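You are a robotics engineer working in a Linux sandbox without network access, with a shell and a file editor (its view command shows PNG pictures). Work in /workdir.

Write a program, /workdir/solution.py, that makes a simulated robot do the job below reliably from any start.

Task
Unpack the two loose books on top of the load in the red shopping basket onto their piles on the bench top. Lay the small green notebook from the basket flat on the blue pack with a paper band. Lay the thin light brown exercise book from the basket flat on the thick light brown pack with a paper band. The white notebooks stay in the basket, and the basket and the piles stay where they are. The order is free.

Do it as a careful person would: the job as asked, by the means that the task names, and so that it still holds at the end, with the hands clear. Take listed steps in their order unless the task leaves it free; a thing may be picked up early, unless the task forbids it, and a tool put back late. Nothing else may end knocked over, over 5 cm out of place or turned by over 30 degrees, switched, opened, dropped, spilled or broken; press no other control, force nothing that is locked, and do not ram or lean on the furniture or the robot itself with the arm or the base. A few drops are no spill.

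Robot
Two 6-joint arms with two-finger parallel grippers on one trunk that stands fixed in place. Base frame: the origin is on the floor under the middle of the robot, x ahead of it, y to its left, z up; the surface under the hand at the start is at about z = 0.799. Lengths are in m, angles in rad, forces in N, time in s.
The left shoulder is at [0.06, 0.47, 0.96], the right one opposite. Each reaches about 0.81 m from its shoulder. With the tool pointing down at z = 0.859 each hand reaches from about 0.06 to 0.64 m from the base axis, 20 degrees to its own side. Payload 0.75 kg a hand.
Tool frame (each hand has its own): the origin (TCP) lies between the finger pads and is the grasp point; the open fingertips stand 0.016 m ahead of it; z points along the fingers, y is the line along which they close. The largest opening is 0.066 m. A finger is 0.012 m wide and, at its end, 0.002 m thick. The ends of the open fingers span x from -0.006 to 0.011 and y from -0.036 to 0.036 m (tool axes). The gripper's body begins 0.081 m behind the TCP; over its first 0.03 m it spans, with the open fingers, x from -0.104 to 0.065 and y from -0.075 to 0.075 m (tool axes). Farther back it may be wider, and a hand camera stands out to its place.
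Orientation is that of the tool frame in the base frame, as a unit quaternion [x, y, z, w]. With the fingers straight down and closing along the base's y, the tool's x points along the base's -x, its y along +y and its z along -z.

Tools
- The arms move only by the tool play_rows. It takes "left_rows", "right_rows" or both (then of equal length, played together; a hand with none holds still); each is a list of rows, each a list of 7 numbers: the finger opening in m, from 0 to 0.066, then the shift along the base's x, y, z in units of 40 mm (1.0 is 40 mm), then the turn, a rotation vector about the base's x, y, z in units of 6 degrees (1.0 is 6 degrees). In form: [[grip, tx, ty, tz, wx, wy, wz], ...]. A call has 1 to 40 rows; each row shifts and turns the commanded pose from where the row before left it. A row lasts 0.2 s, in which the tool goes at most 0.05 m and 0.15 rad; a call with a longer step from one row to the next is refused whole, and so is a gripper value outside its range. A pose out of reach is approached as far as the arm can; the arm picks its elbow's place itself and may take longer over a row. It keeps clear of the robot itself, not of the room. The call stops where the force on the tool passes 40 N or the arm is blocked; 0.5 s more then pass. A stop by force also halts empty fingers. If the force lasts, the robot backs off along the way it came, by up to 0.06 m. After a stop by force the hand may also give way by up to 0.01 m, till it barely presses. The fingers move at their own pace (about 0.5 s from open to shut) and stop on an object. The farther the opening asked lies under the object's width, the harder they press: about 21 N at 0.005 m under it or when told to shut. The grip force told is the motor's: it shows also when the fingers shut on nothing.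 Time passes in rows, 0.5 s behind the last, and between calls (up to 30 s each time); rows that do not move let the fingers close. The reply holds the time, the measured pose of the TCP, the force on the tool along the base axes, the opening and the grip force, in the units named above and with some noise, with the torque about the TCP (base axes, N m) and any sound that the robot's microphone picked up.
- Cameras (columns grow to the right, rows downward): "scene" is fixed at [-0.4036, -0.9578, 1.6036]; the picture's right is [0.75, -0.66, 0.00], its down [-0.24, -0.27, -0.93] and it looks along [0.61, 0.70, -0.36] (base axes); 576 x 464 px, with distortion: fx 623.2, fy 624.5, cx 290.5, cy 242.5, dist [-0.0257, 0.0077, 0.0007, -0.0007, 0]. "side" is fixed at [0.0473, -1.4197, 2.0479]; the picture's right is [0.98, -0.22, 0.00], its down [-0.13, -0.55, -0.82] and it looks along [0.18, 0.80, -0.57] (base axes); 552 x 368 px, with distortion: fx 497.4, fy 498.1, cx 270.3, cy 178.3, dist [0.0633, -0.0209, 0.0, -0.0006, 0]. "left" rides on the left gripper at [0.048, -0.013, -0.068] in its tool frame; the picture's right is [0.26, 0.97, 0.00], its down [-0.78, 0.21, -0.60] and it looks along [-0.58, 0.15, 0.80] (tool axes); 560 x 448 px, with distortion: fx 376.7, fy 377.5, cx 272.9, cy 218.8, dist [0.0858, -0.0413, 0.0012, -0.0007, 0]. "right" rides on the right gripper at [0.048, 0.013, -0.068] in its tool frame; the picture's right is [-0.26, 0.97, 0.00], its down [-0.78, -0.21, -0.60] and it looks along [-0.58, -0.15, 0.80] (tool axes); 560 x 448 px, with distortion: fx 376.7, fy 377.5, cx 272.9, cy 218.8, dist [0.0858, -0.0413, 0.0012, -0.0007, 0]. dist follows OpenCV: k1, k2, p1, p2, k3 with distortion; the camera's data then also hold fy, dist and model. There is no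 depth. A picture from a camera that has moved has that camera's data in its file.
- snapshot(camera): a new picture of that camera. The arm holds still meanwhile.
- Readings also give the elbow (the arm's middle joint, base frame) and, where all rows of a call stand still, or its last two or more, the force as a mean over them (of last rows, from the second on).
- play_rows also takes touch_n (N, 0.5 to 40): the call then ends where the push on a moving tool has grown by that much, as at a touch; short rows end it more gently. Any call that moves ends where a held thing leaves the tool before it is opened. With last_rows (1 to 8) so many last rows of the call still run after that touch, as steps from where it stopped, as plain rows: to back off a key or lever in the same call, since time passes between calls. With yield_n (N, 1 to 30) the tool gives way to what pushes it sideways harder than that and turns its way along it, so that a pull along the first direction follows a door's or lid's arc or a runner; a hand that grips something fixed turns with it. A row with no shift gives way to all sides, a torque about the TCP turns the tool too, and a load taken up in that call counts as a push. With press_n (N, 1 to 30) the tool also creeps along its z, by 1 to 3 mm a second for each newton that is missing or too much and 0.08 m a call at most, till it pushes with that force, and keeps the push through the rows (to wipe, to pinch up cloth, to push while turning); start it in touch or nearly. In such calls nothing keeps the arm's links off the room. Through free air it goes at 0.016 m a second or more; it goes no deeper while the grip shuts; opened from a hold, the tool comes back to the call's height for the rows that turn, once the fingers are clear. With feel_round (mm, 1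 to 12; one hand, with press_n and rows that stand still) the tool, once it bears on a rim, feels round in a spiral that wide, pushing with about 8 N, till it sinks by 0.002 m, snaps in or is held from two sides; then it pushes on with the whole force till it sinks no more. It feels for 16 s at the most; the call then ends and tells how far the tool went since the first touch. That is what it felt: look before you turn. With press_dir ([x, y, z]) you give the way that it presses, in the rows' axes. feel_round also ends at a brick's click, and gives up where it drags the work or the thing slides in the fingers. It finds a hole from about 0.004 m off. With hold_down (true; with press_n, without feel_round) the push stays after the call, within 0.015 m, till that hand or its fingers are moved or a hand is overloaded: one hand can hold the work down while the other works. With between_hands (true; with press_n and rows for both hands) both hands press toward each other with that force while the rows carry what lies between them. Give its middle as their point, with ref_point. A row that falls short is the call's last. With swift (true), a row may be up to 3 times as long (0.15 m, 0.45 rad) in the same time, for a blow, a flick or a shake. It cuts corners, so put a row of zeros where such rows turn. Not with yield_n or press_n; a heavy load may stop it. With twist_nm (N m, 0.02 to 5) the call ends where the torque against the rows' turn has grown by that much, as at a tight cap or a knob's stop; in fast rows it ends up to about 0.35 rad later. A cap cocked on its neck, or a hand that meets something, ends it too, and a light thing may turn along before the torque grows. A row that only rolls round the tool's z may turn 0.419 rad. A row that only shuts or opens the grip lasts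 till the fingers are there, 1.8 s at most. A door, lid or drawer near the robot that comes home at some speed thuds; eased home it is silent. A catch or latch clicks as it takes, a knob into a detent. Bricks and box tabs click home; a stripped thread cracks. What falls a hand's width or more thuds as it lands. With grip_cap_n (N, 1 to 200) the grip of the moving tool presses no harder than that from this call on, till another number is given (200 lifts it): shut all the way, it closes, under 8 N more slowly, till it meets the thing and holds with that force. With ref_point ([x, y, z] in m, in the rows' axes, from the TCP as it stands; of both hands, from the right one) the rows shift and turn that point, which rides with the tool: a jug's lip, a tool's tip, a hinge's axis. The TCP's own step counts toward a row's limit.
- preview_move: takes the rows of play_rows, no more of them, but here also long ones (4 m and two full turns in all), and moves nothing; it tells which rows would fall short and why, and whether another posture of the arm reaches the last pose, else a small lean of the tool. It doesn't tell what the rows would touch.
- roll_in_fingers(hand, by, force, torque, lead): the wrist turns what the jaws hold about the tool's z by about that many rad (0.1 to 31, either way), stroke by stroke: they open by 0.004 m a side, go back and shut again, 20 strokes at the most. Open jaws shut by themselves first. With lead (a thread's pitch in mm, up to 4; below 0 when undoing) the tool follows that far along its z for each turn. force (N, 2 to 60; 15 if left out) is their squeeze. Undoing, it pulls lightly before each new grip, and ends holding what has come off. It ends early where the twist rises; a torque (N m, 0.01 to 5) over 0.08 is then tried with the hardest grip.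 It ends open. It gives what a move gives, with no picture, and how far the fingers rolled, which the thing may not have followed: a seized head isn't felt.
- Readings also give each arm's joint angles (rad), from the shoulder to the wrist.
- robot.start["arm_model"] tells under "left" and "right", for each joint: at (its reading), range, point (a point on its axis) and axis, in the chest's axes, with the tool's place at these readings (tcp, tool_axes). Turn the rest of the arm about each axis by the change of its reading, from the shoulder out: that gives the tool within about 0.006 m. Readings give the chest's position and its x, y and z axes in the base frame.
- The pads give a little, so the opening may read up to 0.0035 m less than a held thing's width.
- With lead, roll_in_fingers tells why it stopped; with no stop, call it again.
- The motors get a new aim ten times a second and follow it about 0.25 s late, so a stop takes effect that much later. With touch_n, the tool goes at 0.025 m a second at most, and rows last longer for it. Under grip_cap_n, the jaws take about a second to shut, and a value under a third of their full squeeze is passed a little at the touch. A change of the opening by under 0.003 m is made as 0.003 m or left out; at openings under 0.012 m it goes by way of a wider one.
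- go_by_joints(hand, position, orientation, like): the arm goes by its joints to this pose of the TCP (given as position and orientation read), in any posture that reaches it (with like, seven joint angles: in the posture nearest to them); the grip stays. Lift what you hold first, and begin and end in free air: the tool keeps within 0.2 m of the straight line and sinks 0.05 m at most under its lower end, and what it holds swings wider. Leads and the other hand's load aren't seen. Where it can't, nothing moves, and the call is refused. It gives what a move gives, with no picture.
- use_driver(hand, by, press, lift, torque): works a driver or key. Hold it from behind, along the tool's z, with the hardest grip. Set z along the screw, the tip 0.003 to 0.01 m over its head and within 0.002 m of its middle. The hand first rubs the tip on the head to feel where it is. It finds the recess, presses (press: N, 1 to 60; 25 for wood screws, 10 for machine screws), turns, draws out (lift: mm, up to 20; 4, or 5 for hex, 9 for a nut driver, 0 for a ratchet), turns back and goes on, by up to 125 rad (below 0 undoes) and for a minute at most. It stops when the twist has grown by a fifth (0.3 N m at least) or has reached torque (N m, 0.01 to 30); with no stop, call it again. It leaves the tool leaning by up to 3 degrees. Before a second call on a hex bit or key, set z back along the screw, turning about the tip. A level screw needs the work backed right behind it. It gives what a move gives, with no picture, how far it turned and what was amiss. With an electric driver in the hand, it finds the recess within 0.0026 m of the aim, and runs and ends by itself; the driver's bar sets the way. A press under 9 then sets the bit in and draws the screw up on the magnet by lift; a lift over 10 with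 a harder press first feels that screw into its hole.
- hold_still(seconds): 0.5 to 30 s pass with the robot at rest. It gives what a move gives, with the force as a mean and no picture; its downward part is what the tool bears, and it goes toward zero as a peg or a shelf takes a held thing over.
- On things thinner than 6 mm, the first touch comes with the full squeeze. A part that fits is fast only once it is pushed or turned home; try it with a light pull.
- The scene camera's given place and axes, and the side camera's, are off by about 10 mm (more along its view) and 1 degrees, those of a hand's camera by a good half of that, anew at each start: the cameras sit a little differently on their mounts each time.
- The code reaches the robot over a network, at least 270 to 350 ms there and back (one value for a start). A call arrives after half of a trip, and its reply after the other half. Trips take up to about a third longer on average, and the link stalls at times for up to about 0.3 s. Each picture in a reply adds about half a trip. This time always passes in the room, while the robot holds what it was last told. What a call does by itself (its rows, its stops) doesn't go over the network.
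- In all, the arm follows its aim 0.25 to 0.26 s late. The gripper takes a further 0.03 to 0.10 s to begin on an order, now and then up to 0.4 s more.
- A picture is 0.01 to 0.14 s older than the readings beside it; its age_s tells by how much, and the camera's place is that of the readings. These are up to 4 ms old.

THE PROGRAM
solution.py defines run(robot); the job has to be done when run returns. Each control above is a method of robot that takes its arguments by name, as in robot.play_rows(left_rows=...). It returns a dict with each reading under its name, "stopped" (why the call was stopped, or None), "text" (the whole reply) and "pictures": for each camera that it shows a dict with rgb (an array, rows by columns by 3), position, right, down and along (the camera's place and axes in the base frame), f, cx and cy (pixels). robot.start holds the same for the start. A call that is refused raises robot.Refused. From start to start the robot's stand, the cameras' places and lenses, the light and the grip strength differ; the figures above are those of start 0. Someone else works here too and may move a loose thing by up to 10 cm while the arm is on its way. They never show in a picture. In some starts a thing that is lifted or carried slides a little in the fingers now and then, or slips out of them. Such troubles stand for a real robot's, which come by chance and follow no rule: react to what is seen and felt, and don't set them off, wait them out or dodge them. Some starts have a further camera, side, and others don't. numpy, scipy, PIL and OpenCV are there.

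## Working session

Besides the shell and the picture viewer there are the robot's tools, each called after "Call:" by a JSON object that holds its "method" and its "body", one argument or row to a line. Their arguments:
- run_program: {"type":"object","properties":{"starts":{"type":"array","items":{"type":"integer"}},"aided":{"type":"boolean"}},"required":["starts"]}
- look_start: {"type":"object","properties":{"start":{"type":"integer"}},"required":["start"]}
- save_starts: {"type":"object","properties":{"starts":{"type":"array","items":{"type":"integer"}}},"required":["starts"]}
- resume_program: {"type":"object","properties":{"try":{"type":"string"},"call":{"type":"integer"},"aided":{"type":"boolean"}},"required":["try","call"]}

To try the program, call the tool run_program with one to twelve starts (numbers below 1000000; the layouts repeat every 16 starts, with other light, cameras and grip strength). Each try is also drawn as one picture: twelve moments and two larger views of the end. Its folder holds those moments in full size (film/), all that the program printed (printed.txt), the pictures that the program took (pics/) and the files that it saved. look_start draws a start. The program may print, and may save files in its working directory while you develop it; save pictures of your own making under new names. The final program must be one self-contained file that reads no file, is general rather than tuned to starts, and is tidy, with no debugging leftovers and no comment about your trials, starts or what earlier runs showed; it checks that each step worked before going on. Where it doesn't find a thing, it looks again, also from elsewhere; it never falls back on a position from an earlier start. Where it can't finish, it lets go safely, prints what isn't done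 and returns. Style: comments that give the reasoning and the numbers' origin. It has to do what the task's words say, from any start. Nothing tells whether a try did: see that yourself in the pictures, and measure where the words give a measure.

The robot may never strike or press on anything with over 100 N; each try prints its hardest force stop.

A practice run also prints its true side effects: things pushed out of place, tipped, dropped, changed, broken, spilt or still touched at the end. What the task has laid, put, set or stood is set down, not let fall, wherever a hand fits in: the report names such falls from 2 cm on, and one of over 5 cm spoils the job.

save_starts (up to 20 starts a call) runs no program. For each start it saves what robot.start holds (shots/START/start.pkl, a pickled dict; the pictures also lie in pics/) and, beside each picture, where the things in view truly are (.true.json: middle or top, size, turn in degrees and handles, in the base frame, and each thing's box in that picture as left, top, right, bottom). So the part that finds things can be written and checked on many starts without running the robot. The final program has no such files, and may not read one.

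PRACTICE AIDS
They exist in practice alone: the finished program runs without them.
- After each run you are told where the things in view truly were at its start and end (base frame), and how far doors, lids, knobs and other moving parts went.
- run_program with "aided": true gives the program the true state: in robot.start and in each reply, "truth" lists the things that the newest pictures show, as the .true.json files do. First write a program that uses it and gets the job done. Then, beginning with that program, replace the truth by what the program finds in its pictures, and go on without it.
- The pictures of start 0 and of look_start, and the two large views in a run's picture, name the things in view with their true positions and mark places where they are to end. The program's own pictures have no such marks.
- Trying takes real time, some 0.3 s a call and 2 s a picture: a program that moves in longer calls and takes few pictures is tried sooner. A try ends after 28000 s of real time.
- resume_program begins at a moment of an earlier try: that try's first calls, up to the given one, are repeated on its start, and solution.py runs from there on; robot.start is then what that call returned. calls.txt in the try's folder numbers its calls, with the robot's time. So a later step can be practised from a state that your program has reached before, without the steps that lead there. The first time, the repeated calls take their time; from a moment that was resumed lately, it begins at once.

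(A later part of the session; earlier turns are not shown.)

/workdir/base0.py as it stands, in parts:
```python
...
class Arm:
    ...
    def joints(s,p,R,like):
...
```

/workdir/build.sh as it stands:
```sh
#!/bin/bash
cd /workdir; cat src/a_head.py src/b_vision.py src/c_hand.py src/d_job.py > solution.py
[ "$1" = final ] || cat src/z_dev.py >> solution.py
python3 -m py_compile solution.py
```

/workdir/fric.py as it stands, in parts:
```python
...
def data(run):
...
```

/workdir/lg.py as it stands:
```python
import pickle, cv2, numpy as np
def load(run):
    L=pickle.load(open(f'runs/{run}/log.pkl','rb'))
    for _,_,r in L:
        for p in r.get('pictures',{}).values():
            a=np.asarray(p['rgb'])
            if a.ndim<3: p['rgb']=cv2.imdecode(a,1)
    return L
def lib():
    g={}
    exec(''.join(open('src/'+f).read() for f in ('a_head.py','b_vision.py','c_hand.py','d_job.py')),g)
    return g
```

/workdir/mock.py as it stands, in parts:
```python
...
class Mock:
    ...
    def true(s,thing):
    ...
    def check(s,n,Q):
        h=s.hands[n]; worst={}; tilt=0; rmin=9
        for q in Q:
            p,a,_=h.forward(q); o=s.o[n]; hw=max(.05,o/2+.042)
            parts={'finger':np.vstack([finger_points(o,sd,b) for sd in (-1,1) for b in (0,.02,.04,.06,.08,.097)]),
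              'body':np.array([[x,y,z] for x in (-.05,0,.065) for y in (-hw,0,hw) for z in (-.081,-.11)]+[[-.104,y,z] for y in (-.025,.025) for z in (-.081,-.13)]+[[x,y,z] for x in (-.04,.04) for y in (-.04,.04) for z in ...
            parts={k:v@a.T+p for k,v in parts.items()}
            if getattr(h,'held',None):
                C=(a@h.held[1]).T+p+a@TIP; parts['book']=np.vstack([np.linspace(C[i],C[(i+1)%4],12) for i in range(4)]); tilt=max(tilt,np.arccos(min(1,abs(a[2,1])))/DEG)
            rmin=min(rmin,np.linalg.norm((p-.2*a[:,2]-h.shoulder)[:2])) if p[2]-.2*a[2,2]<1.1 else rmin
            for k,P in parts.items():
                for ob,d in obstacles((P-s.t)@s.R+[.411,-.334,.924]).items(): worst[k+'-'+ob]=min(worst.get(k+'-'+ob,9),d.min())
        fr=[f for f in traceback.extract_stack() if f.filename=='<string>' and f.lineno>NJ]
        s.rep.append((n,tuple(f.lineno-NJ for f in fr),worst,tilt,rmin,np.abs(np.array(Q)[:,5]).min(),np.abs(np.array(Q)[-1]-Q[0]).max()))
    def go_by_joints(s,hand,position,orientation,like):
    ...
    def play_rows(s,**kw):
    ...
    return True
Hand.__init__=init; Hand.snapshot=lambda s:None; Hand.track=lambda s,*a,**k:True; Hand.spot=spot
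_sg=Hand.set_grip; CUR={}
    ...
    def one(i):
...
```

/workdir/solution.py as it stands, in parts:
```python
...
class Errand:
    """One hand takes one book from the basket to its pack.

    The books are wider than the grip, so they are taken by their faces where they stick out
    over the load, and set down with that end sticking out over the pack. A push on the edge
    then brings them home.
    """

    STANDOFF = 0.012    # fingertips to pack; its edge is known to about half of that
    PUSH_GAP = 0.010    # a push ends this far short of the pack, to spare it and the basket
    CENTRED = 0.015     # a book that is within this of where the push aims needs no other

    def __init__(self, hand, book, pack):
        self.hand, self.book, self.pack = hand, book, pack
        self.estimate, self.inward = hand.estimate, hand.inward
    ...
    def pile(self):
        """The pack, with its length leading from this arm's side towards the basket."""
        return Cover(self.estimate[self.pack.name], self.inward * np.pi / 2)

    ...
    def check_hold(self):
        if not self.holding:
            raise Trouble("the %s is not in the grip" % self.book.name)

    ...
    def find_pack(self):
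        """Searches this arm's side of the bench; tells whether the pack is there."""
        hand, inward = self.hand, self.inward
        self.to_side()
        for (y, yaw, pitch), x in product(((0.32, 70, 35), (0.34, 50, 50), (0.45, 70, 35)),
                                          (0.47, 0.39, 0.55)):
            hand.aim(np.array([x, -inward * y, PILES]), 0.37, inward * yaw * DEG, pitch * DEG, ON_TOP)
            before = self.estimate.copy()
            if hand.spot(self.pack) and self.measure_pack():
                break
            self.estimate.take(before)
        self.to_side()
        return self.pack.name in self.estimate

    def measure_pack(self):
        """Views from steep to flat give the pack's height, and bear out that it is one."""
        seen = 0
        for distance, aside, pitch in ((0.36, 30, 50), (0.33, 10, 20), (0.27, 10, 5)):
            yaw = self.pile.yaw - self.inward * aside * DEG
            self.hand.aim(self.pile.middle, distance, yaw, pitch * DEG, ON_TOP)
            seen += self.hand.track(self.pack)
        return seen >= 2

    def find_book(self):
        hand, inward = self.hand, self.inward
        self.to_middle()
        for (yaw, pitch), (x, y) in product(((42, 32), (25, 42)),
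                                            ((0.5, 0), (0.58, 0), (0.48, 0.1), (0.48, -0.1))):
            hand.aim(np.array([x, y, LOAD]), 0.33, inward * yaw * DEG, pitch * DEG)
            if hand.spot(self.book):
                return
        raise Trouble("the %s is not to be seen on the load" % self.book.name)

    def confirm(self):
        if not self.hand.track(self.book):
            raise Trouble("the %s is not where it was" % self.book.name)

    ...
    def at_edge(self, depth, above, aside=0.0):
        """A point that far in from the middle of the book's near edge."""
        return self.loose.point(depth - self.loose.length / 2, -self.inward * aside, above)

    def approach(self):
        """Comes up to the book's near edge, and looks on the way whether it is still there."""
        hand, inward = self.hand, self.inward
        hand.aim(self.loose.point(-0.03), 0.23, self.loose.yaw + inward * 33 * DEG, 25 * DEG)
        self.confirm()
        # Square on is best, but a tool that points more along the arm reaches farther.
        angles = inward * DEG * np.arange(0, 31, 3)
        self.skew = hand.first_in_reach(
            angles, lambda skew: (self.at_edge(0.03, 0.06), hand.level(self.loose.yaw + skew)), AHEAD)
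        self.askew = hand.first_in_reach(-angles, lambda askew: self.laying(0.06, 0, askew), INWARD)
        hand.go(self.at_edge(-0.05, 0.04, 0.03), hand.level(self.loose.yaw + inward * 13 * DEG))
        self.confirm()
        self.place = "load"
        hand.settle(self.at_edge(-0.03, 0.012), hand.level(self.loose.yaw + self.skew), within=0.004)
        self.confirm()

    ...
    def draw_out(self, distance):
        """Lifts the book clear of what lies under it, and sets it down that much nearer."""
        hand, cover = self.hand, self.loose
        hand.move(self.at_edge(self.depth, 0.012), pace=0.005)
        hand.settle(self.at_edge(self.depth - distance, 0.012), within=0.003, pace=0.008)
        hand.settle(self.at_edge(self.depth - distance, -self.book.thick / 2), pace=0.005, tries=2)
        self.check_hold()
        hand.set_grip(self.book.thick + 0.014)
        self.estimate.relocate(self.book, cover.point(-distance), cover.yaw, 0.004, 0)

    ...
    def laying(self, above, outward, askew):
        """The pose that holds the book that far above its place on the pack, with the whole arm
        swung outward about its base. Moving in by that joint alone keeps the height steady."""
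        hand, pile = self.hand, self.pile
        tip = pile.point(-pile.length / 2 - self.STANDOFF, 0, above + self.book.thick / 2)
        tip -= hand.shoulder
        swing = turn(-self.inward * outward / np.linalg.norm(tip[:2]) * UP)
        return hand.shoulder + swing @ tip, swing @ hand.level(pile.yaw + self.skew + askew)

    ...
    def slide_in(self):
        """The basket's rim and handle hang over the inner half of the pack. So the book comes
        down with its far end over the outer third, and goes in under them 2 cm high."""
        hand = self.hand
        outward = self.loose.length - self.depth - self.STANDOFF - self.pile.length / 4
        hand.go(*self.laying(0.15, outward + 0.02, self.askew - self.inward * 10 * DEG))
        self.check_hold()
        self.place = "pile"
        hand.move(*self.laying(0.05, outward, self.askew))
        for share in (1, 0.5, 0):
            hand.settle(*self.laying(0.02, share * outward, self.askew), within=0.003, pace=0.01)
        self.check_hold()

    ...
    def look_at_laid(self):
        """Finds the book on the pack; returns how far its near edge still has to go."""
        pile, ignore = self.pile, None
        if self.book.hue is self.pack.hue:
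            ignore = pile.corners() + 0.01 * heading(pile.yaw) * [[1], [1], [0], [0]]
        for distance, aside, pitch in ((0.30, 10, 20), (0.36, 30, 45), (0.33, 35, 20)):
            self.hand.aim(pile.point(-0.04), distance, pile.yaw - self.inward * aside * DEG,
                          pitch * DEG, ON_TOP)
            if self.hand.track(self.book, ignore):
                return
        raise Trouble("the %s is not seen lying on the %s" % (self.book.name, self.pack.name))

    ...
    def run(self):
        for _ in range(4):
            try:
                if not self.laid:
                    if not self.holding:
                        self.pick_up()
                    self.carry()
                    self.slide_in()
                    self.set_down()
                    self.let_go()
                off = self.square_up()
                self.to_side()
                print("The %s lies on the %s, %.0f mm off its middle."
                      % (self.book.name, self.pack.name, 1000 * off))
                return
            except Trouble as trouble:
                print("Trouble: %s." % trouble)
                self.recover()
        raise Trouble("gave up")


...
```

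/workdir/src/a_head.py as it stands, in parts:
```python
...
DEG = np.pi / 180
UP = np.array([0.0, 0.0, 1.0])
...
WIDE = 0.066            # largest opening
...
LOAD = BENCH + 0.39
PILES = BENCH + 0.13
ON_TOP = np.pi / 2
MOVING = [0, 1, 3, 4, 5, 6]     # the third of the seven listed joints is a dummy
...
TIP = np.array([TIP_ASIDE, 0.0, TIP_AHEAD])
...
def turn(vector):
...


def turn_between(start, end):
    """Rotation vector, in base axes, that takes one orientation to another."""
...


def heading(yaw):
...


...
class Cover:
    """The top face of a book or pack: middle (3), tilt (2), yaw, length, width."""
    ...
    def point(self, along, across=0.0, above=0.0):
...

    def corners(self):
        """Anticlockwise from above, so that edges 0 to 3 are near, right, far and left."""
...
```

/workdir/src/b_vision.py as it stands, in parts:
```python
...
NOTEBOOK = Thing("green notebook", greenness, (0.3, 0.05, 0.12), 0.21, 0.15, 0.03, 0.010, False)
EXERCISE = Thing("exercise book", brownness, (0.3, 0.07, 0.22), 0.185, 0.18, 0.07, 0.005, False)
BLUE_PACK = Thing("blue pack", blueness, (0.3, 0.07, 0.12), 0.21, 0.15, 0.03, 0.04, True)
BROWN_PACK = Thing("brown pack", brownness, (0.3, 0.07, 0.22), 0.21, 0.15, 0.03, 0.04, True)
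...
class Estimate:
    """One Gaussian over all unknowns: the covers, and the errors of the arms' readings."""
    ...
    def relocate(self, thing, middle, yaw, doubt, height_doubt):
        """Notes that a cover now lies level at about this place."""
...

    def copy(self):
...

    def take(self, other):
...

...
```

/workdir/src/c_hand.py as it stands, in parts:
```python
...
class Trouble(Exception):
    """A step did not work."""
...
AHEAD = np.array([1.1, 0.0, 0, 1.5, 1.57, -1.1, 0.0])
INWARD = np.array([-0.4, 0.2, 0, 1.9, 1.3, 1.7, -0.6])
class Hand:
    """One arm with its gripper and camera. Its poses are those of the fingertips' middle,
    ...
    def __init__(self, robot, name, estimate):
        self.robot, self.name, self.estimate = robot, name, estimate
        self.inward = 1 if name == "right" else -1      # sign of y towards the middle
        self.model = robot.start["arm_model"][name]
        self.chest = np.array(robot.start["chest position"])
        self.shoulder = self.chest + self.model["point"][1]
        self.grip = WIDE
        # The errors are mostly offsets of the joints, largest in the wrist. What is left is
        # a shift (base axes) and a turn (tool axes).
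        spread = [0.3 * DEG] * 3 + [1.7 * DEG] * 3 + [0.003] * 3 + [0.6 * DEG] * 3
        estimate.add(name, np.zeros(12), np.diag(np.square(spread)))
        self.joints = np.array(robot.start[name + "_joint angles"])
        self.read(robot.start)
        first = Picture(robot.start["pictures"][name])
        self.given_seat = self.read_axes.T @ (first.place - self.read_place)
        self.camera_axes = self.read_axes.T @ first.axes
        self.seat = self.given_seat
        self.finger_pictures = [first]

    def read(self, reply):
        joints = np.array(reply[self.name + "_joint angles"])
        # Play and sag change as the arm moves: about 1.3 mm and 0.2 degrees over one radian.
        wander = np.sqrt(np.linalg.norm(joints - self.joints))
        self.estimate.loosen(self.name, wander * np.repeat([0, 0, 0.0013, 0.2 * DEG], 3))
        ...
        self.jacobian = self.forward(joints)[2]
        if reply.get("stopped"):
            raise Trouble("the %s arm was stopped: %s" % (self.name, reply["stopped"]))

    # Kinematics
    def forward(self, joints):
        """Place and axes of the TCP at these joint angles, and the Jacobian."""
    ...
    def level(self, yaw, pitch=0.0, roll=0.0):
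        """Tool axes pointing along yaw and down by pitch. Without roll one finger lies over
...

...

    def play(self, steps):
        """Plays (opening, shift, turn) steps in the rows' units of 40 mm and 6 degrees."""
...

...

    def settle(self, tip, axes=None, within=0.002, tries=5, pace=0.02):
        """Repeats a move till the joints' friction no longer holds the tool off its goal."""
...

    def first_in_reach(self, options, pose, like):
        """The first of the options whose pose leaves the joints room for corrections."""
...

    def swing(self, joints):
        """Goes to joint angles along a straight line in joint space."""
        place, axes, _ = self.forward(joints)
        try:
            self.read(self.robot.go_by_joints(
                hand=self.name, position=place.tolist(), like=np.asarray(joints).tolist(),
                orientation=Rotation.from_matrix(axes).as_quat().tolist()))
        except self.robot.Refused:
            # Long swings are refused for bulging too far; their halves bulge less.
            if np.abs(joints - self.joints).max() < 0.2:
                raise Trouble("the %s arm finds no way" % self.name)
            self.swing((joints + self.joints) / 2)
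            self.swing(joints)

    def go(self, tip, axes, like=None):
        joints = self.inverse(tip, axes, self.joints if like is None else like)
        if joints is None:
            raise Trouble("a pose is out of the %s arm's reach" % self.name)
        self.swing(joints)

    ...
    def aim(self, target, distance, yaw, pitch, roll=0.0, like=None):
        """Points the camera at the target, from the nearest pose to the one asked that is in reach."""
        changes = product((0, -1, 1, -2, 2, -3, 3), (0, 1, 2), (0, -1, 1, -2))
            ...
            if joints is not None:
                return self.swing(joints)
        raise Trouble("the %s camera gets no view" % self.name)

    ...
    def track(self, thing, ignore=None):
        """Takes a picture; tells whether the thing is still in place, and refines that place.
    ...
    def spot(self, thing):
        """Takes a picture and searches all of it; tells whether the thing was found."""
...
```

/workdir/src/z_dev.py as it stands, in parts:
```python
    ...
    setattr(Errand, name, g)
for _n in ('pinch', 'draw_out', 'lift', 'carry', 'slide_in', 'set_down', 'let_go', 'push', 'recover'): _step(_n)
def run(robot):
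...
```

```bash
cd /workdir && python3 - <<'E'
from fric import *
for run in ['011_start%d'%s for s in (2,10,12,13,14,15)]+['008_start%d'%s for s in (1,4,5,7,9,11)]:
    L=load(run); D=data(run); line=run[4:]
    for hn in ('right','left'):
      for hi in (1,0):
        d=[x for x in D if x[1]==hn and x[2]=='play_rows' and (L[x[0]][2][hn+'_position'][2]>1.1)==hi]
        if not d: continue
        dq,lag=[np.array([x[c] for x in d]) for c in (3,4)]
        line+=' |'
        for j in (1,2):
            for s in (1,-1):
                m=s*dq[:,j]>.012
                line+=' %3.0f'%(np.median(lag[m,j])*1000) if m.any() else '   .'
    print(line)
E
```

```text
start2 |  -3 -52   3 -15 |  -9 -37  -4 -11 |  -2 -45  -2 -16 |  -4 -53   5 -14
start10 |  -6 -49  -1 -16 |  -3 -37   1 -13 |  -7 -47   3 -15 |  -3 -45   2 -14
start12 |  -7 -49   2 -15 |  -5 -49   3 -15 |  -5 -53   8 -12 |  -6 -45  -2 -12
start13 |  -5 -49  -2 -17 |  -3 -43   2 -16 |  -1 -48  -1 -20 |  -2 -51   3 -14
start14 |  -3 -56   5 -20 |  -2 -43   3 -12 |  -5 -52   4 -17 |  -5 -49   6 -13
start15 |  -4 -47  -1 -17 |  -2 -39   3 -12 |  -0 -47   5 -17
start1 |  -4   .   . -14 |  -2 -41  10 -10 |  -3   .   . -18 |  -2 -47   4 -14
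start4 |  -3   .  -3 -18 |  -3 -34   1 -15 |  -3   .   . -18 |  -2 -45   4  -9
start5 |  -3   .  -7 -17 |  -7 -48  -1 -12 |  -4   .   . -13 |  -1 -40   2 -15
start7 |  -4   .   . -20 |  -2 -42   1 -12 |  -3   .   . -21 |  -2 -38   1 -13
start9 | -10   .   3  -9 |  -4 -40   5 -16 |  -6   .   . -17 |  -4 -49   3 -16
start11 |  -5   .   0 -18 |  -2 -38   2 -10 |  -6   .   . -12 |  -4 -46   6 -11
```

Call:
{"method": "save_starts", "body": {
  "starts": [16,17,18,19,20,21,22,23,24,25,26,27,28,29,30,31,32,44,48,60]
}}

```text
shots/16: start.pkl, pics/000_scene.true.json, pics/000_right.true.json, pics/000_left.true.json, pics/000_side.true.json
shots/17: start.pkl, pics/000_scene.true.json, pics/000_right.true.json, pics/000_left.true.json, pics/000_side.true.json
shots/18: start.pkl, pics/000_scene.true.json, pics/000_right.true.json, pics/000_left.true.json, pics/000_side.true.json
shots/19: start.pkl, pics/000_scene.true.json, pics/000_right.true.json, pics/000_left.true.json, pics/000_side.true.json
shots/20: start.pkl, pics/000_scene.true.json, pics/000_right.true.json, pics/000_left.true.json, pics/000_side.true.json
shots/21: start.pkl, pics/000_scene.true.json, pics/000_right.true.json, pics/000_left.true.json, pics/000_side.true.json
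shots/22: start.pkl, pics/000_scene.true.json, pics/000_right.true.json, pics/000_left.true.json, pics/000_side.true.json
shots/23: start.pkl, pics/000_scene.true.json, pics/000_right.true.json, pics/000_left.true.json, pics/000_side.true.json
shots/24: start.pkl, pics/000_scene.true.json, pics/000_right.true.json, pics/000_left.true.json, pics/000_side.true.json
shots/25: start.pkl, pics/000_scene.true.json, pics/000_right.true.json, pics/000_left.true.json, pics/000_side.true.json
shots/26: start.pkl, pics/000_scene.true.json, pics/000_right.true.json, pics/000_left.true.json, pics/000_side.true.json
shots/27: start.pkl, pics/000_scene.true.json, pics/000_right.true.json, pics/000_left.true.json, pics/000_side.true.json
shots/28: start.pkl, pics/000_scene.true.json, pics/000_right.true.json, pics/000_left.true.json, pics/000_side.true.json
shots/29: start.pkl, pics/000_scene.true.json, pics/000_right.true.json, pics/000_left.true.json, pics/000_side.true.json
shots/30: start.pkl, pics/000_scene.true.json, pics/000_right.true.json, pics/000_left.true.json, pics/000_side.true.json
shots/31: start.pkl, pics/000_scene.true.json, pics/000_right.true.json, pics/000_left.true.json, pics/000_side.true.json
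shots/32: start.pkl, pics/000_scene.true.json, pics/000_right.true.json, pics/000_left.true.json, pics/000_side.true.json
shots/44: start.pkl, pics/000_scene.true.json, pics/000_right.true.json, pics/000_left.true.json, pics/000_side.true.json
shots/48: start.pkl, pics/000_scene.true.json, pics/000_right.true.json, pics/000_left.true.json, pics/000_side.true.json
shots/60: start.pkl, pics/000_scene.true.json, pics/000_right.true.json, pics/000_left.true.json, pics/000_side.true.json
```

```bash
cd /workdir && cat lay.py
```

```text
import json,glob,numpy as np
def layouts():
    out=[]
    for s in range(16):
        T={}
        for f in glob.glob(f'shots/{s}/pics/*.true.json'):
            for t in json.load(open(f))['things']: T[t['name']]=t
        out.append(T)
    return out
if __name__=='__main__':
    names=set()
    for s,T in enumerate(layouts()):
        names|=set(T)
        print(s,*[(T[n]['centre'],T[n]['yaw']) if n in T else None for n in ('small plain notebook','small notebook pack of six','exercise book pack of six')],T.get('bench basket pull handle',{}).get('handles'))
    print(names)
```

```bash
cd /workdir && python3 - <<'E'
import json,glob,numpy as np,os
np.set_printoptions(precision=0,suppress=True)
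for s in sorted(map(int,os.listdir('shots')),key=lambda s:(s%16,s)):
    T={}
    for f in glob.glob(f'shots/{s}/pics/*.true.json'):
        for t in json.load(open(f))['things']: T[t['name']]=t
    g,e,b,n=[T.get(k) for k in ('small plain notebook','exercise book','small notebook pack of six','exercise book pack of six')]
    y=np.radians(b['yaw']); R=np.array([[np.cos(y),-np.sin(y)],[np.sin(y),np.cos(y)]])
    rel=lambda t:((np.array(t['centre'][:2])-b['centre'][:2])@R+[.411,-.334])*1000
    print(s,np.array(b['centre'])*1000,b['yaw'],'g',rel(g),np.array(g['size'])*1000,g['yaw']+90-b['yaw'],*(('e',rel(e),np.array(e['size'])*1000,'over %.0f %.0f'%(rel(e)[0]-e['size'][1]*500-rel(g)[0]+g['size'][1]*500,405-rel(e)[0]+e['size'][1]*500)) if e else ()),rel(n) if n else '')
E
```

```text
0 [ 411. -334.  924.] 0.0 g [442. -24.] [150. 210.  10.] 0.0 e [462. -23.] [174. 179.   5.] over 36 32 [410. 296.]
16 [ 411. -334.  924.] 0.0 g [442. -24.] [150. 210.  10.] 0.0 e [462. -23.] [174. 179.   5.] over 36 32 [410. 296.]
32 [ 411. -334.  924.] 0.0 g [442. -24.] [150. 210.  10.] 0.0 e [462. -23.] [174. 179.   5.] over 36 32 [410. 296.]
48 [ 411. -334.  924.] 0.0 g [442. -24.] [150. 210.  10.] 0.0 e [462. -23.] [174. 179.   5.] over 36 32 [410. 296.]
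1 [ 462. -328.  926.] -3.0 g [431. -24.] [150. 210.  10.] 0.0 e [466. -15.] [194. 200.   6.] over 41 39 [412. 296.]
17 [ 462. -328.  926.] -3.0 g [431. -24.] [150. 210.  10.] 0.0 e [466. -15.] [194. 200.   6.] over 41 39 [412. 296.]
2 [ 465. -289.  920.] -7.0 g [441. -24.] [150. 210.  10.] 0.0 e [462. -25.] [167. 172.   5.] over 39 29 [407. 295.]
18 [ 465. -289.  920.] -7.0 g [441. -24.] [150. 210.  10.] 0.0 e [462. -25.] [167. 172.   5.] over 39 29 [407. 295.]
3 [ 441. -319.  932.] -6.0 g [431. -19.] [150. 210.  10.] 0.0 e [463. -14.] [188. 194.   6.] over 40 39 [405. 296.]
19 [ 441. -319.  932.] -6.0 g [431. -19.] [150. 210.  10.] 0.0 e [463. -14.] [188. 194.   6.] over 40 39 [405. 296.]
4 [ 416. -340.  932.] -4.0 g [432. -19.] [150. 210.  10.] 0.0 e [460. -24.] [180. 185.   5.] over 41 37 [406. 296.]
20 [ 416. -340.  932.] -4.0 g [432. -19.] [150. 210.  10.] 0.0 e [460. -24.] [180. 185.   5.] over 41 37 [406. 296.]
5 [ 499. -318.  922.] 5.0 g [445. -24.] [150. 210.  10.] 0.0 e [465. -25.] [171. 175.   5.] over 38 27 [415. 296.]
21 [ 499. -318.  922.] 5.0 g [445. -24.] [150. 210.  10.] 0.0 e [465. -25.] [171. 175.   5.] over 38 27 [415. 296.]
6 [ 440. -285.  920.] -3.0 g [443. -24.] [150. 210.  10.] 0.0 e [463. -24.] [175. 180.   5.] over 35 32 [410. 296.]
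22 [ 440. -285.  920.] -3.0 g [443. -24.] [150. 210.  10.] 0.0 e [463. -24.] [175. 180.   5.] over 35 32 [410. 296.]
7 [ 433. -346.  923.] -2.0 g [434. -19.] [150. 210.  10.] 0.0 e [465. -14.] [189. 194.   6.] over 39 37 [410. 296.]
23 [ 433. -346.  923.] -2.0 g [434. -19.] [150. 210.  10.] 0.0 e [465. -14.] [189. 194.   6.] over 39 37 [410. 296.]
8 [ 543. -304.  916.] 4.0 g [433. -19.] [150. 210.  10.] 0.0 e [462. -24.] [183. 188.   6.] over 40 37 [408. 296.]
24 [ 543. -304.  916.] 4.0 g [433. -19.] [150. 210.  10.] 0.0 e [462. -24.] [183. 188.   6.] over 40 37 [408. 296.]
9 [ 448. -318.  926.] -7.0 g [432. -19.] [150. 210.  10.] 0.0 e [461. -24.] [181. 186.   6.] over 41 37 [406. 296.]
25 [ 448. -318.  926.] -7.0 g [432. -19.] [150. 210.  10.] 0.0 e [461. -24.] [181. 186.   6.] over 41 37 [406. 296.]
10 [ 455. -305.  926.] -4.0 g [443. -24.] [150. 210.  10.] 0.0 e [464. -25.] [172. 177.   5.] over 37 30 [412. 296.]
26 [ 455. -305.  926.] -4.0 g [443. -24.] [150. 210.  10.] 0.0 e [464. -25.] [172. 177.   5.] over 37 30 [412. 296.]
11 [ 450. -299.  921.] -2.0 g [436. -19.] [150. 210.  10.] 0.0 e [464. -25.] [181. 186.   6.] over 40 34 [415. 296.]
27 [ 450. -299.  921.] -2.0 g [436. -19.] [150. 210.  10.] 0.0 e [464. -25.] [181. 186.   6.] over 40 34 [415. 296.]
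12 [ 532. -302.  920.] 3.0 g [432. -20.] [150. 210.  10.] 0.0 e [461. -24.] [184. 189.   6.] over 39 38 [407. 296.]
28 [ 532. -302.  920.] 3.0 g [432. -20.] [150. 210.  10.] 0.0 e [461. -24.] [184. 189.   6.] over 39 38 [407. 296.]
44 [ 532. -302.  920.] 3.0 g [432. -20.] [150. 210.  10.] 0.0 e [461. -24.] [184. 189.   6.] over 39 38 [407. 296.]
60 [ 532. -302.  920.] 3.0 g [432. -20.] [150. 210.  10.] 0.0 e [461. -24.] [184. 189.   6.] over 39 38 [407. 296.]
13 [ 470. -292.  922.] -5.0 g [446. -24.] [150. 210.  10.] 0.0 e [466. -24.] [175. 180.   5.] over 35 29 [417. 296.]
29 [ 470. -292.  922.] -5.0 g [446. -24.] [150. 210.  10.] 0.0 e [466. -24.] [175. 180.   5.] over 35 29 [417. 296.]
14 [ 455. -327.  927.] -5.0 g [437. -14.] [150. 210.  10.] 0.0 e [464. -24.] [178. 183.   5.] over 40 32 [413. 296.]
30 [ 455. -327.  927.] -5.0 g [437. -14.] [150. 210.  10.] 0.0 e [464. -24.] [178. 183.   5.] over 40 32 [413. 296.]
15 [ 449. -306.  917.] -2.0 g [445. -24.] [150. 210.  10.] 0.0 e [465. -24.] [168. 172.   5.] over 39 26 [416. 297.]
31 [ 449. -306.  917.] -2.0 g [445. -24.] [150. 210.  10.] 0.0 e [465. -24.] [168. 172.   5.] over 39 26 [416. 297.]
```

```bash
cd /workdir && python3 - <<'E'
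from fric import *
rows=[]
for k,run in enumerate(['011_start%d'%s for s in (2,10,12,13,14,15)]+['008_start%d'%s for s in (1,4,5,7,9,11)]):
    L=load(run); D=data(run)
    for i,hn,n,dq,lag,tau,e in D:
        r=L[i][2]; P=np.array(r[hn+'_position']); A=Rotation.from_quat(r[hn+'_orientation']).as_matrix()
        sh=np.array([.06,.47 if hn=='left' else -.47]); q0=r[hn+'_joint angles'][0]*(1 if hn=='right' else -1)
        rows.append([k,n=='play_rows',(P[:2]-sh)@heading(q0)[:2],np.linalg.norm((P-.2*A[:,2])[:2]-sh),*dq,*lag,*e])
X=np.array(rows)
print('pose vs joints',X[:,16:].std(0)*1000)
for j in range(6):
    for s in (1,-1):
        m=(s*X[:,4+j]>.012)&(X[:,1]>0); y=X[m,10+j]*1000
        A=np.c_[np.ones(m.sum()),X[m,3]]; c=np.linalg.lstsq(A,y,rcond=None)[0]
        print(j,s,m.sum(),'pct',np.percentile(y,[5,25,50,75,95]),'fit',c,'sd %.1f -> %.1f'%(y.std(),(y-A@c).std()))
E
```

```text
pose vs joints [0.9 1.1 1.6 1.4 1.3 1.6]
0 1 149 pct [1.5 2.8 3.8 4.9 6.1] fit [ 4.4 -1.2] sd 1.5 -> 1.5
0 -1 203 pct [-5.6 -4.3 -3.3 -2.3 -1. ] fit [-7.5  8.7] sd 1.5 -> 1.5
1 1 264 pct [-9.9 -5.8 -3.7 -1.6  2. ] fit [ 10.1 -29.3] sd 3.5 -> 3.4
1 -1 139 pct [-54.6 -50.3 -45.3 -41.1 -36. ] fit [ -2. -93.] sd 5.9 -> 3.6
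2 1 139 pct [-5.4 -1.   2.4  4.8  9. ] fit [-3.2 11. ] sd 4.6 -> 4.6
2 -1 327 pct [-26.5 -19.3 -15.3 -11.4  -5.9] fit [-10.6 -10.1] sd 5.9 -> 5.9
3 1 161 pct [-11.6  -7.5   4.    9.4  12. ] fit [ 32.  -64.2] sd 8.9 -> 8.5
3 -1 128 pct [-13.1  -0.3   3.    5.1   8.1] fit [ 5.6 -9.8] sd 6.5 -> 6.5
4 1 235 pct [-0.6  2.2  5.1  7.7 10.5] fit [ 18.7 -28.5] sd 3.6 -> 3.5
4 -1 146 pct [-7.7 -5.1 -3.1 -0.6  3.3] fit [  6.6 -20.2] sd 3.4 -> 3.3
5 1 146 pct [-4.6 -1.1  0.9  3.2  7.9] fit [-0.1  2.3] sd 3.6 -> 3.6
5 -1 254 pct [-12.   -7.6  -5.1  -2.5   2.1] fit [-3.4 -3.2] sd 4.3 -> 4.3
```

```bash
cd /workdir && cp src/d_job.py src/d_job_v2.txt && python3 - <<'E'
s=open('src/c_hand.py').read()
s=s.replace('''        self.read(robot.start)
        first =''','''        self.read(robot.start)
        self.told_place, self.told_axes = self.read_place, self.read_axes
        first =''')
s=s.replace('''        if reply.get("stopped"):
            raise''','''        if reply.get("stopped"):
            self.told_place, self.told_axes = self.read_place, self.read_axes
            raise''')
a=s.index('    def play(self, steps):'); b=s.index('    def settle(')
s=s[:a]+'''    def play(self, openings, twists):
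        """Plays rows of an opening and a twist (shift and turn) each."""
        for twist in twists:
            self.told_place = self.told_place + twist[:3]
            self.told_axes = turn(twist[3:]) @ self.told_axes
        rows = np.column_stack([openings, twists / np.repeat([0.04, 6 * DEG], 3)]).tolist()
        for first in range(0, len(rows), 40):
            reply = self.robot.play_rows(**{self.name + "_rows": rows[first:first + 40]})
            self.read(reply)
            if "approached as far as the arm can" in reply["text"]:
                raise Trouble("the %s arm fell short" % self.name)

    def slack(self, twist):
        """The step of the command that takes up the friction of the joints that a move reverses.

        Without it the tool would sink or rise by up to 2 cm before the shoulder breaks loose.
        """
        to_joints = np.linalg.pinv(self.jacobian, 1e-2)
        lead = to_joints @ np.append(self.told_place - self.read_place,
                                     turn_between(self.read_axes, self.told_axes))
        halfway = self.joints.copy()
        halfway[MOVING] += to_joints @ twist / 2
        way = (np.linalg.pinv(self.forward(halfway)[2], 1e-2) @ twist)[1:3]
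        # The leads of command over reading at which shoulder and elbow slide, either way. The
        # shoulder's friction grows with its load, and so with the wrist's distance.
        wrist = self.read_place - 0.2 * self.read_axes[:, 2] - self.shoulder
        low, high = (-0.093 * np.linalg.norm(wrist[:2]), -0.014), (-0.005, 0.001)
        missing = np.where(way > 0, high, low) - np.clip(lead[1:3], low, high)
        return self.jacobian[:, 1:3] @ (missing * (np.abs(way) > 0.003))

    def shift(self, shift, spin=(0, 0, 0), pace=0.02, grip=None):
        """A straight move by pace metres a row, during which the fingers go evenly to grip."""
        twist = np.append(shift, spin)
        count = int(max(np.linalg.norm(shift) / pace, np.linalg.norm(spin) / 0.1)) + 1
        openings = np.linspace(self.grip, self.grip if grip is None else grip, count + 1)
        self.grip = openings[-1]
        self.play(openings, np.array([self.slack(twist)] + count * [twist / count]))

    def set_grip(self, opening):
        self.grip = opening
        self.play(2 * [opening], np.zeros((2, 6)))

    def move(self, tip, axes=None, pace=0.02, grip=None):
        """A straight move. It starts from the readings, so it also takes out the sag."""
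        spin = np.zeros(3) if axes is None else turn_between(self.axes, axes)
        lever = self.axes @ TIP
        self.shift(tip - self.tip + lever - turn(spin) @ lever, spin, pace, grip)

'''+s[b:]
a=s.index('    def settle('); b=s.index('    def first_in_reach(')
s=s[:a]+'''    def settle(self, tip, axes=None, within=0.002, tries=4, pace=0.02):
        """Repeats a move till the joints' friction no longer holds the tool off its goal."""
        for _ in range(tries):
            self.move(tip, axes, pace)
            if (np.abs(tip - self.tip) < within).all():
                return
        # Friction alone leaves a few millimetres; a centimetre means that something is in the way.
        if np.linalg.norm(tip - self.tip) > 0.012:
            raise Trouble("the %s hand is held up" % self.name)

'''+s[b:]
s=s.replace('''        """Points the camera at the target, from the nearest pose to the one asked that is in reach."""''','''        """Points the camera at the target, from as near to the pose asked as the arm reaches.

        Tells whether there was such a pose.
        """''')
s=s.replace('''                return self.swing(joints)
        raise Trouble("the %s camera gets no view" % self.name)''','''                self.swing(joints)
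                return True
        return False''')
open('src/c_hand.py','w').write(s)
E
cat > src/d_job.py <<'E'
# ---------------------------------------------------------------- the job

class Errand:
    """One hand takes one book from the basket to its pack.

    The books are wider than the grip, so they are taken by their faces where they stick out
    over the load, and set down with that end sticking out over the pack. A push on the edge
    then brings them home.
    """

    STANDOFF = 0.012    # fingertips to pack; its edge is known to about half of that
    SUPPORT = 0.030     # a book's middle comes this far inside the pack's edge, so as not to tip
    PUSH_GAP = 0.010    # a push ends this far short of the pack, to spare it and the basket
    CENTRED = 0.012     # a book that is within this of where the push aims needs no other

    def __init__(self, hand, book, pack):
        self.hand, self.book, self.pack = hand, book, pack
        self.estimate, self.inward = hand.estimate, hand.inward
        self.place = "free"     # the hand is at the "load", at the "pile" or in "free" air
        self.laid = False       # the book has left the hand over the pack
        self.retry = False      # the book may no longer lie as it did at first
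        self.limit = None       # the farthest point to which the fingertips may go over the load
        self.depth = 0.0        # how far the fingers reach over the book
        self.skew = 0.0         # yaw of the tool against the book
        self.askew = 0.0        # yaw of the book against the pack as it is set down

    @property
    def pile(self):
        """The pack, with its length leading from this arm's side towards the basket."""
        return Cover(self.estimate[self.pack.name], self.inward * np.pi / 2)

    @property
    def loose(self):
        """The book, with its length leading away from the hand."""
        return Cover(self.estimate[self.book.name], self.pile.yaw if self.laid else 0.0)

    @property
    def holding(self):
        return self.hand.grip == 0 and self.hand.opening > self.book.thick / 2

    def check_hold(self):
        if not self.holding:
            raise Trouble("the %s is not in the grip" % self.book.name)

    # Two waypoints, nearer to the robot than the basket and higher than its load. The wrist
    # changes from one posture to the other between them.

    def to_side(self):
        self.hand.go(np.array([0.34, -self.inward * 0.47, LOAD + 0.06]),
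                     self.hand.level(self.inward * 55 * DEG), INWARD)
        self.place = "free"

    def to_middle(self):
        self.hand.go(np.array([0.29, -self.inward * 0.25, LOAD + 0.08]),
                     self.hand.level(self.inward * 10 * DEG), AHEAD)
        self.place = "free"

    # Finding

    def find_pack(self):
        """Searches this arm's side of the bench; tells whether the pack is there."""
        hand, inward = self.hand, self.inward
        self.to_side()
        for (y, yaw, pitch), x in product(((0.32, 70, 35), (0.34, 50, 50), (0.45, 70, 35)),
                                          (0.47, 0.39, 0.55)):
            hand.aim(np.array([x, -inward * y, PILES]), 0.37,
                     inward * yaw * DEG, pitch * DEG, ON_TOP)
            before = self.estimate.copy()
            found = hand.spot(self.pack) and self.measure_pack()
            if found:
                break
            self.estimate.take(before)
        self.to_side()
        return found

    def measure_pack(self):
        """Views from steep to flat give the pack's height, and bear out that it is one."""
        hand, seen = self.hand, 0
        for distance, aside, pitch in ((0.36, 30, 50), (0.33, 10, 20), (0.27, 10, 5)):
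            yaw = self.pile.yaw - self.inward * aside * DEG
            if hand.aim(self.pile.middle, distance, yaw, pitch * DEG, ON_TOP):
                seen += hand.track(self.pack)
        return seen >= 2

    def find_book(self):
        hand = self.hand
        self.to_middle()
        for (yaw, pitch), (x, y) in product(((42, 32), (25, 42)),
                                            ((0.5, 0), (0.58, 0), (0.48, 0.1), (0.48, -0.1))):
            if hand.aim(np.array([x, y, LOAD]), 0.33, self.inward * yaw * DEG, pitch * DEG):
                if hand.spot(self.book):
                    return
        raise Trouble("the %s is not to be seen on the load" % self.book.name)

    def confirm(self):
        if not self.hand.track(self.book):
            raise Trouble("the %s is not where it was" % self.book.name)
        if self.limit is None or not self.retry:
            # The books stick out by 2.5 cm and more, the upper, thicker one farthest.
            self.limit = self.at_edge(0.015 + 1.2 * self.book.thick, 0)

    # Picking up

    def at_edge(self, depth, above, aside=0.0):
        """A point that far in from the middle of the book's near edge."""
        return self.loose.point(depth - self.loose.length / 2, -self.inward * aside, above)

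    def facing(self, skew):
        return self.hand.level(self.loose.yaw + skew)

    def approach(self):
        """Comes up to the book's near edge, and looks on the way whether it is still there."""
        hand, inward = self.hand, self.inward
        hand.aim(self.loose.point(-0.03), 0.23, self.loose.yaw + inward * 33 * DEG, 25 * DEG)
        self.confirm()
        # Square on is best, but a tool that points more along the arm reaches farther.
        angles = inward * DEG * np.arange(0, 31, 3)
        self.skew = hand.first_in_reach(
            angles, lambda skew: (self.at_edge(0.03, 0.06), self.facing(skew)), AHEAD)
        self.askew = hand.first_in_reach(
            -angles, lambda askew: self.laying(0.06, 0, askew), INWARD)
        hand.go(self.at_edge(-0.05, 0.04, 0.03), self.facing(inward * 13 * DEG))
        self.confirm()
        self.place, self.depth = "load", -0.03
        hand.settle(self.at_edge(self.depth, 0.012), self.facing(self.skew), within=0.004)
        self.confirm()

    def straddle(self, depth):
        """Takes the open fingers to that depth, one over and one under the book."""
        hand, thick = self.hand, self.book.thick
        # The basket's rim is close below, so most of the play goes above the book.
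        opening = thick + 0.018
        above = opening / 2 - thick - (0.002 + 0.3 * thick)
        hand.move(self.at_edge(self.depth, above), self.facing(self.skew), 0.004, opening)
        # The play is only a few millimetres, so the height is put right every 2 cm.
        stages = int(abs(depth - self.depth) / 0.02) + 1
        for self.depth in np.linspace(self.depth, depth, stages + 1)[1:]:
            hand.settle(self.at_edge(self.depth, above), self.facing(self.skew),
                        within=np.array([0.003, 0.004, 0.0015]), pace=0.008, tries=3)

    def pinch(self, depth):
        self.straddle(depth)
        self.hand.set_grip(0)
        self.check_hold()
        if self.hand.opening > self.book.thick + 0.003:
            raise Trouble("the grip has caught more than the %s" % self.book.name)

    def draw_out(self, distance):
        """Lifts the book clear of what lies under it, and sets it down that much nearer."""
        hand, cover = self.hand, self.loose
        hand.move(self.at_edge(self.depth, 0.010), pace=0.005)
        self.estimate.relocate(self.book, cover.point(-distance), cover.yaw, 0.004, 0)
        hand.settle(self.at_edge(self.depth, 0.010), within=0.004, pace=0.008)
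        self.put_down()

    def put_down(self):
        self.check_hold()
        self.hand.settle(self.at_edge(self.depth, -self.book.thick / 2), pace=0.005, tries=2)

    def lift(self):
        self.hand.shift(0.02 * UP, pace=0.006)
        self.hand.shift(0.04 * UP, pace=0.01)
        self.check_hold()

    def pick_up(self):
        """Held only by the little that sticks out, a book levers the fingers apart. So it is
        drawn out first, and then taken as near to its middle as setting it down allows."""
        self.find_book()
        self.approach()
        room = (self.limit - self.at_edge(0, 0)) @ self.loose.axes[:, 0]
        deep = self.loose.length / 2 - self.STANDOFF - self.SUPPORT
        if room < 0.008:
            raise Trouble("the %s no longer sticks out over the load" % self.book.name)
        self.pinch(min(room, deep))
        if room < deep - 0.008:
            self.draw_out(deep - room)
            self.pinch(deep)
        self.lift()

    # Laying down

    def laying(self, above, outward, askew):
        """The pose that holds the book that far above its place on the pack, with the whole arm
        swung outward about its base. Moving in by that joint alone keeps the height steady."""
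        hand, pile = self.hand, self.pile
        tip = pile.point(-pile.length / 2 - self.STANDOFF, 0, above + self.book.thick / 2)
        tip -= hand.shoulder
        swing = turn(-self.inward * outward / np.linalg.norm(tip[:2]) * UP)
        return hand.shoulder + swing @ tip, swing @ hand.level(pile.yaw + self.skew + askew)

    def way_in(self):
        """The basket's rim and handle hang over the inner half of the pack. So the book comes
        down with its far end over the outer quarter, and goes in under them 2 cm high."""
        outward = self.loose.length - self.depth - self.STANDOFF - self.pile.length / 4
        return [self.laying(0.15, outward + 0.02, self.askew - self.inward * 10 * DEG),
                self.laying(0.05, outward, self.askew),
                *(self.laying(0.02, share * outward, self.askew) for share in (1, 0.5, 0))]

    def carry(self):
        for leg in (self.to_middle, self.to_side):
            leg()
            self.check_hold()

    def slide_in(self):
        first, *others = self.way_in()
        self.hand.go(*first)
        self.check_hold()
        self.place = "pile"
        for pose in others:
            self.hand.settle(*pose, within=0.004, pace=0.012)
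            self.check_hold()

    def set_down(self):
        """Lowers the book till the pack bears it, and opens the fingers round it."""
        hand = self.hand
        # The aim lies under the pack's top by as much as that may be misjudged. The arm is soft,
        # so this presses with a few newtons only, and its reading then tells the true height.
        goal, axes = self.laying(-0.006, 0, self.askew)
        hand.move(goal, axes, pace=0.004)
        self.check_hold()
        self.note_laid(0.012)
        # The next pack down is close under the lower finger, so the hand rises while it opens.
        # That leaves 5 mm under the book and 3 cm over it.
        clear = hand.tip + 0.013 * UP
        hand.grip = self.book.thick
        hand.shift((clear - goal) * UP, pace=0.003, grip=self.book.thick + 0.036)
        if abs((clear - hand.tip)[2]) > 0.002:
            hand.shift((clear - hand.tip) * UP)

    def note_laid(self, doubt):
        pile, yaw = self.pile, self.pile.yaw + self.askew
        x, y, _ = self.hand.tip + (self.loose.length / 2 - self.depth) * heading(yaw)
        self.estimate.relocate(
            self.book, [x, y, pile.middle[2] + self.book.thick], yaw, doubt, 0.004)
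        self.laid = True

    def withdraw(self):
        hand = self.hand
        above = (hand.tip - self.laying(0, 0, self.askew)[0])[2]
        # The wedge-shaped lower finger gains room as it comes out, and sinks away from the book.
        hand.move(*self.laying(above - 0.006, self.depth + 0.025, self.askew), pace=0.01)
        hand.move(*self.laying(0.07, self.depth + 0.04, self.askew), grip=WIDE)
        self.place = "free"

    # Pushing home

    def track_laid(self):
        pile, ignore = self.pile, None
        if self.book.hue is self.pack.hue:
            # Only the part that sticks out shows against something else than its own colour.
            ignore = pile.corners() + 0.01 * heading(pile.yaw) * [[1], [1], [0], [0]]
        return self.hand.track(self.book, ignore)

    def look_at_laid(self):
        """Makes sure that the book lies level at the height of the pack's top, and finds where."""
        for distance, aside, pitch in ((0.30, 10, 20), (0.36, 30, 45), (0.33, 35, 20)):
            yaw = self.pile.yaw - self.inward * aside * DEG
            if self.hand.aim(self.pile.point(-0.04), distance, yaw, pitch * DEG, ON_TOP):
                if self.track_laid():
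                    return
        raise Trouble("the %s is not seen lying on the %s" % (self.book.name, self.pack.name))

    def stroke(self):
        """Where the middle of the book's near edge is, and how far it still has to go."""
        pile, cover = self.pile, self.loose
        along, across, _ = (cover.middle - pile.middle) @ pile.axes
        start = along - cover.length / 2
        end = -max(cover.length / 2, pile.length / 2 + self.PUSH_GAP)
        return pile.point(start, across), end - start

    def push(self):
        """Pushes the book's edge with both open fingers, which also squares it."""
        hand = self.hand
        ahead = heading(self.pile.yaw)
        edge, _ = self.stroke()
        hover = edge - 0.025 * ahead + 0.04 * UP
        # Steep fingers meet the edge with upright flanks, which the book cannot climb.
        axes = hand.first_in_reach(
            (hand.level(self.pile.yaw, pitch * DEG, ON_TOP) for pitch in (65, 75, 55)),
            lambda axes: (hover, axes), hand.joints)
        hand.go(hover, axes)
        # A look from here takes out what the readings are off in this posture.
        self.track_laid()
        edge, distance = self.stroke()
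        # The tips go 8 mm under the book; the flanks then touch it 3 mm ahead of them.
        start = edge - 0.008 * UP - 0.003 * ahead
        self.place = "pile"
        hand.settle(start - 0.02 * ahead, axes, within=0.004)
        self.estimate.relocate(self.book, self.loose.middle + distance * ahead,
                               self.pile.yaw, 0.012, 0)
        for share in (0.6, 1):
            hand.settle(start + share * distance * ahead, axes, within=0.003, tries=2, pace=0.006)
        self.leave_pile()

    def leave_pile(self):
        self.hand.shift(-0.025 * heading(self.pile.yaw), pace=0.01)
        self.hand.shift(0.06 * UP)
        self.place = "free"

    def square_up(self):
        self.look_at_laid()
        for _ in range(3):
            if self.stroke()[1] > self.CENTRED:
                self.push()
                self.look_at_laid()

    # The whole errand

    def attempt(self):
        if not self.laid:
            if self.retry and not self.find_pack():
                raise Trouble("the %s is no longer to be seen" % self.pack.name)
            self.pick_up()
            self.carry()
            self.slide_in()
            self.set_down()
            self.withdraw()
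        self.square_up()
        self.to_side()

    def recover(self):
        """Leaves the hand empty in free air. A book that it holds goes back onto the load."""
        hand = self.hand
        self.retry = True
        if self.holding and self.place == "pile":
            for pose in reversed(self.way_in()):
                if (pose[0] - hand.tip) @ heading(self.pile.yaw) < 0.01:
                    hand.move(np.maximum(pose[0], [-np.inf, -np.inf, hand.tip[2]]), pose[1])
            self.to_side()
        if self.holding and self.place == "free":
            self.to_middle()
            hand.go(self.at_edge(self.depth, 0.06), self.facing(self.skew))
            self.place = "load"
        if self.place == "load":
            if self.holding:
                self.put_down()
            if self.holding or hand.grip > 0:
                self.straddle(-0.03)
            hand.move(self.at_edge(-0.05, 0.06))
            self.to_middle()
        elif self.place == "pile":
            if not self.laid:
                self.note_laid(0.03)
            if 0 < hand.grip < WIDE:
                self.withdraw()
            else:
                self.leave_pile()
        hand.set_grip(WIDE)

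    def run(self):
        """Tells whether the book has been seen lying on its pack."""
        for attempts_left in (3, 2, 1, 0):
            try:
                if attempts_left < 3:
                    self.recover()
                if attempts_left:
                    self.attempt()
                    return True
                self.to_side()
            except (Trouble, self.hand.robot.Refused) as trouble:
                print("Trouble: %s." % trouble)
        return False


def run(robot):
    estimate = Estimate()
    hands = [Hand(robot, name, estimate) for name in ("right", "left")]
    # The notebook lies on the exercise book, so it goes first.
    for book, pack in ((NOTEBOOK, BLUE_PACK), (EXERCISE, BROWN_PACK)):
        try:
            # Each arm reaches only the piles on its own side.
            errands = (Errand(hand, book, pack) for hand in hands)
            errand = next((each for each in errands if each.find_pack()), None)
        except (Trouble, robot.Refused) as trouble:
            print("Trouble: %s." % trouble)
            errand = None
        if errand and errand.run():
            print("The %s lies on the %s, %.0f mm off its middle." % (
                book.name, pack.name,
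                1000 * np.linalg.norm((errand.loose.middle - errand.pile.middle)[:2])))
        else:
            print("Not done: the %s is not seen on the %s." % (book.name, pack.name))
        hands.reverse()
E
sed -i "s/'set_down', 'let_go', 'push'/'set_down', 'withdraw', 'push'/" src/z_dev.py
python3 - <<'E'
s=open('/workdir/mock.py').read()
s=s.replace("if getattr(h,'held',None):","if getattr(h,'held',None) and h.grip==0:")
open('/workdir/mock.py','w').write(s.replace("Hand.__init__=init;","Hand.slack=lambda s,t:np.zeros(6); Hand.__init__=init;"))
E
bash build.sh && OMP_NUM_THREADS=1 python3 mock.py 24
```

```text
r self.hand.go(np.array([0.29, -self.inward  | wrist 0.10 big 3.1
r hand.settle(self.at_edge(self.depth, above | finger-rim 4(39)
r self.hand.set_grip(0) | finger-rim 13(39)
r hand.move(self.at_edge(self.depth, 0.010), | finger-rim 13(39) book-load 16(7)
r hand.settle(self.at_edge(self.depth, 0.010 | finger-rim 22(39)
r self.hand.settle(self.at_edge(self.depth,  | book-load 12(33)
r hand.move(self.at_edge(self.depth, above), | finger-rim 22(39)
r hand.settle(self.at_edge(self.depth, above | finger-rim 4(39)
r self.hand.set_grip(0) | finger-rim 13(39)
r self.hand.shift(0.02 * UP, pace=0.006) | finger-rim 13(39) book-load 16(7)
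r self.hand.go(np.array([0.34, -self.inward  | tilt 4 wrist 0.10 big 3.1
r self.hand.settle(*pose, within=0.004, pace | finger-blue 21(39)
r hand.move(goal, axes, pace=0.004) | finger-blue 10(39) book-blue -0(39)
r hand.shift((clear - goal) * UP, pace=0.003 | finger-blue 10(39)
r hand.move(*self.laying(above - 0.006, self | finger-blue 10(39)
r hand.settle(start + share * distance * ahe | finger-blue 8(39)
r self.hand.shift(-0.025 * heading(self.pile | finger-blue 8(39)
l self.hand.go(np.array([0.29, -self.inward  | wrist 0.10 big 3.1
l hand.settle(self.at_edge(self.depth, 0.012 | finger-rim 17(20)
l hand.move(self.at_edge(self.depth, above), | finger-rim 19(20)
l hand.settle(self.at_edge(self.depth, above | finger-rim 1(39) finger-load 21(20)
l self.hand.set_grip(0) | finger-rim 3(20) finger-load 22(20)
l hand.move(self.at_edge(self.depth, 0.010), | finger-rim 3(20) finger-load 22(20) book-rim 19(5) book-load 6(5)
l hand.settle(self.at_edge(self.depth, 0.010 | finger-rim 9(17) finger-load 24(20) book-load 13(20)
l self.hand.settle(self.at_edge(self.depth,  | finger-rim 13(20) book-rim 14(29) book-load 1(29)
l hand.move(self.at_edge(self.depth, above), | finger-rim 5(20)
l hand.settle(self.at_edge(self.depth, above | finger-rim 1(39) finger-load 21(20)
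l self.hand.set_grip(0) | finger-rim 3(20) finger-load 22(20)
l self.hand.shift(0.02 * UP, pace=0.006) | finger-rim 3(20) finger-load 22(20) book-rim 19(29) book-load 6(29)
l self.hand.shift(0.04 * UP, pace=0.01) | finger-rim 21(17)
l self.hand.go(np.array([0.34, -self.inward  | tilt 4 wrist 0.10 big 3.1
l self.hand.settle(*pose, within=0.004, pace | finger-brown 22(17) book-pull 23(39) book-brown 19(17)
l hand.move(goal, axes, pace=0.004) | finger-brown 7(30) book-pull 23(39) book-brown -7(17)
l hand.shift((clear - goal) * UP, pace=0.003 | finger-brown -4(17) body-brown 14(28)
l hand.move(*self.laying(above - 0.006, self | finger-brown 2(16)
l hand.move(*self.laying(0.07, self.depth +  | finger-brown 22(29)
l hand.settle(start + share * distance * ahe | finger-brown 23(39)
l self.hand.shift(-0.025 * heading(self.pile | finger-brown 23(39)
```

```bash
cd /workdir && python3 - <<'E'
s=open('src/c_hand.py').read()
a=s.index('    def swing('); b=s.index('    def go(')
s=s[:a]+'''    def swing(self, joints):
        """Goes to joint angles along a straight line in joint space."""
        place, axes, _ = self.forward(joints)
        try:
            reply = self.robot.go_by_joints(
                hand=self.name, position=place.tolist(), like=joints.tolist(),
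                orientation=Rotation.from_matrix(axes).as_quat().tolist())
        except self.robot.Refused:
            # Long swings are refused for bulging too far; their halves bulge less.
            if np.abs(joints - self.joints).max() < 0.2:
                raise
            self.swing((joints + self.joints) / 2)
            self.swing(joints)
        else:
            self.told_place, self.told_axes = place, axes
            self.read(reply)

'''+s[b:]
open('src/c_hand.py','w').write(s)
E
bash build.sh
```

```text
(no output)
```

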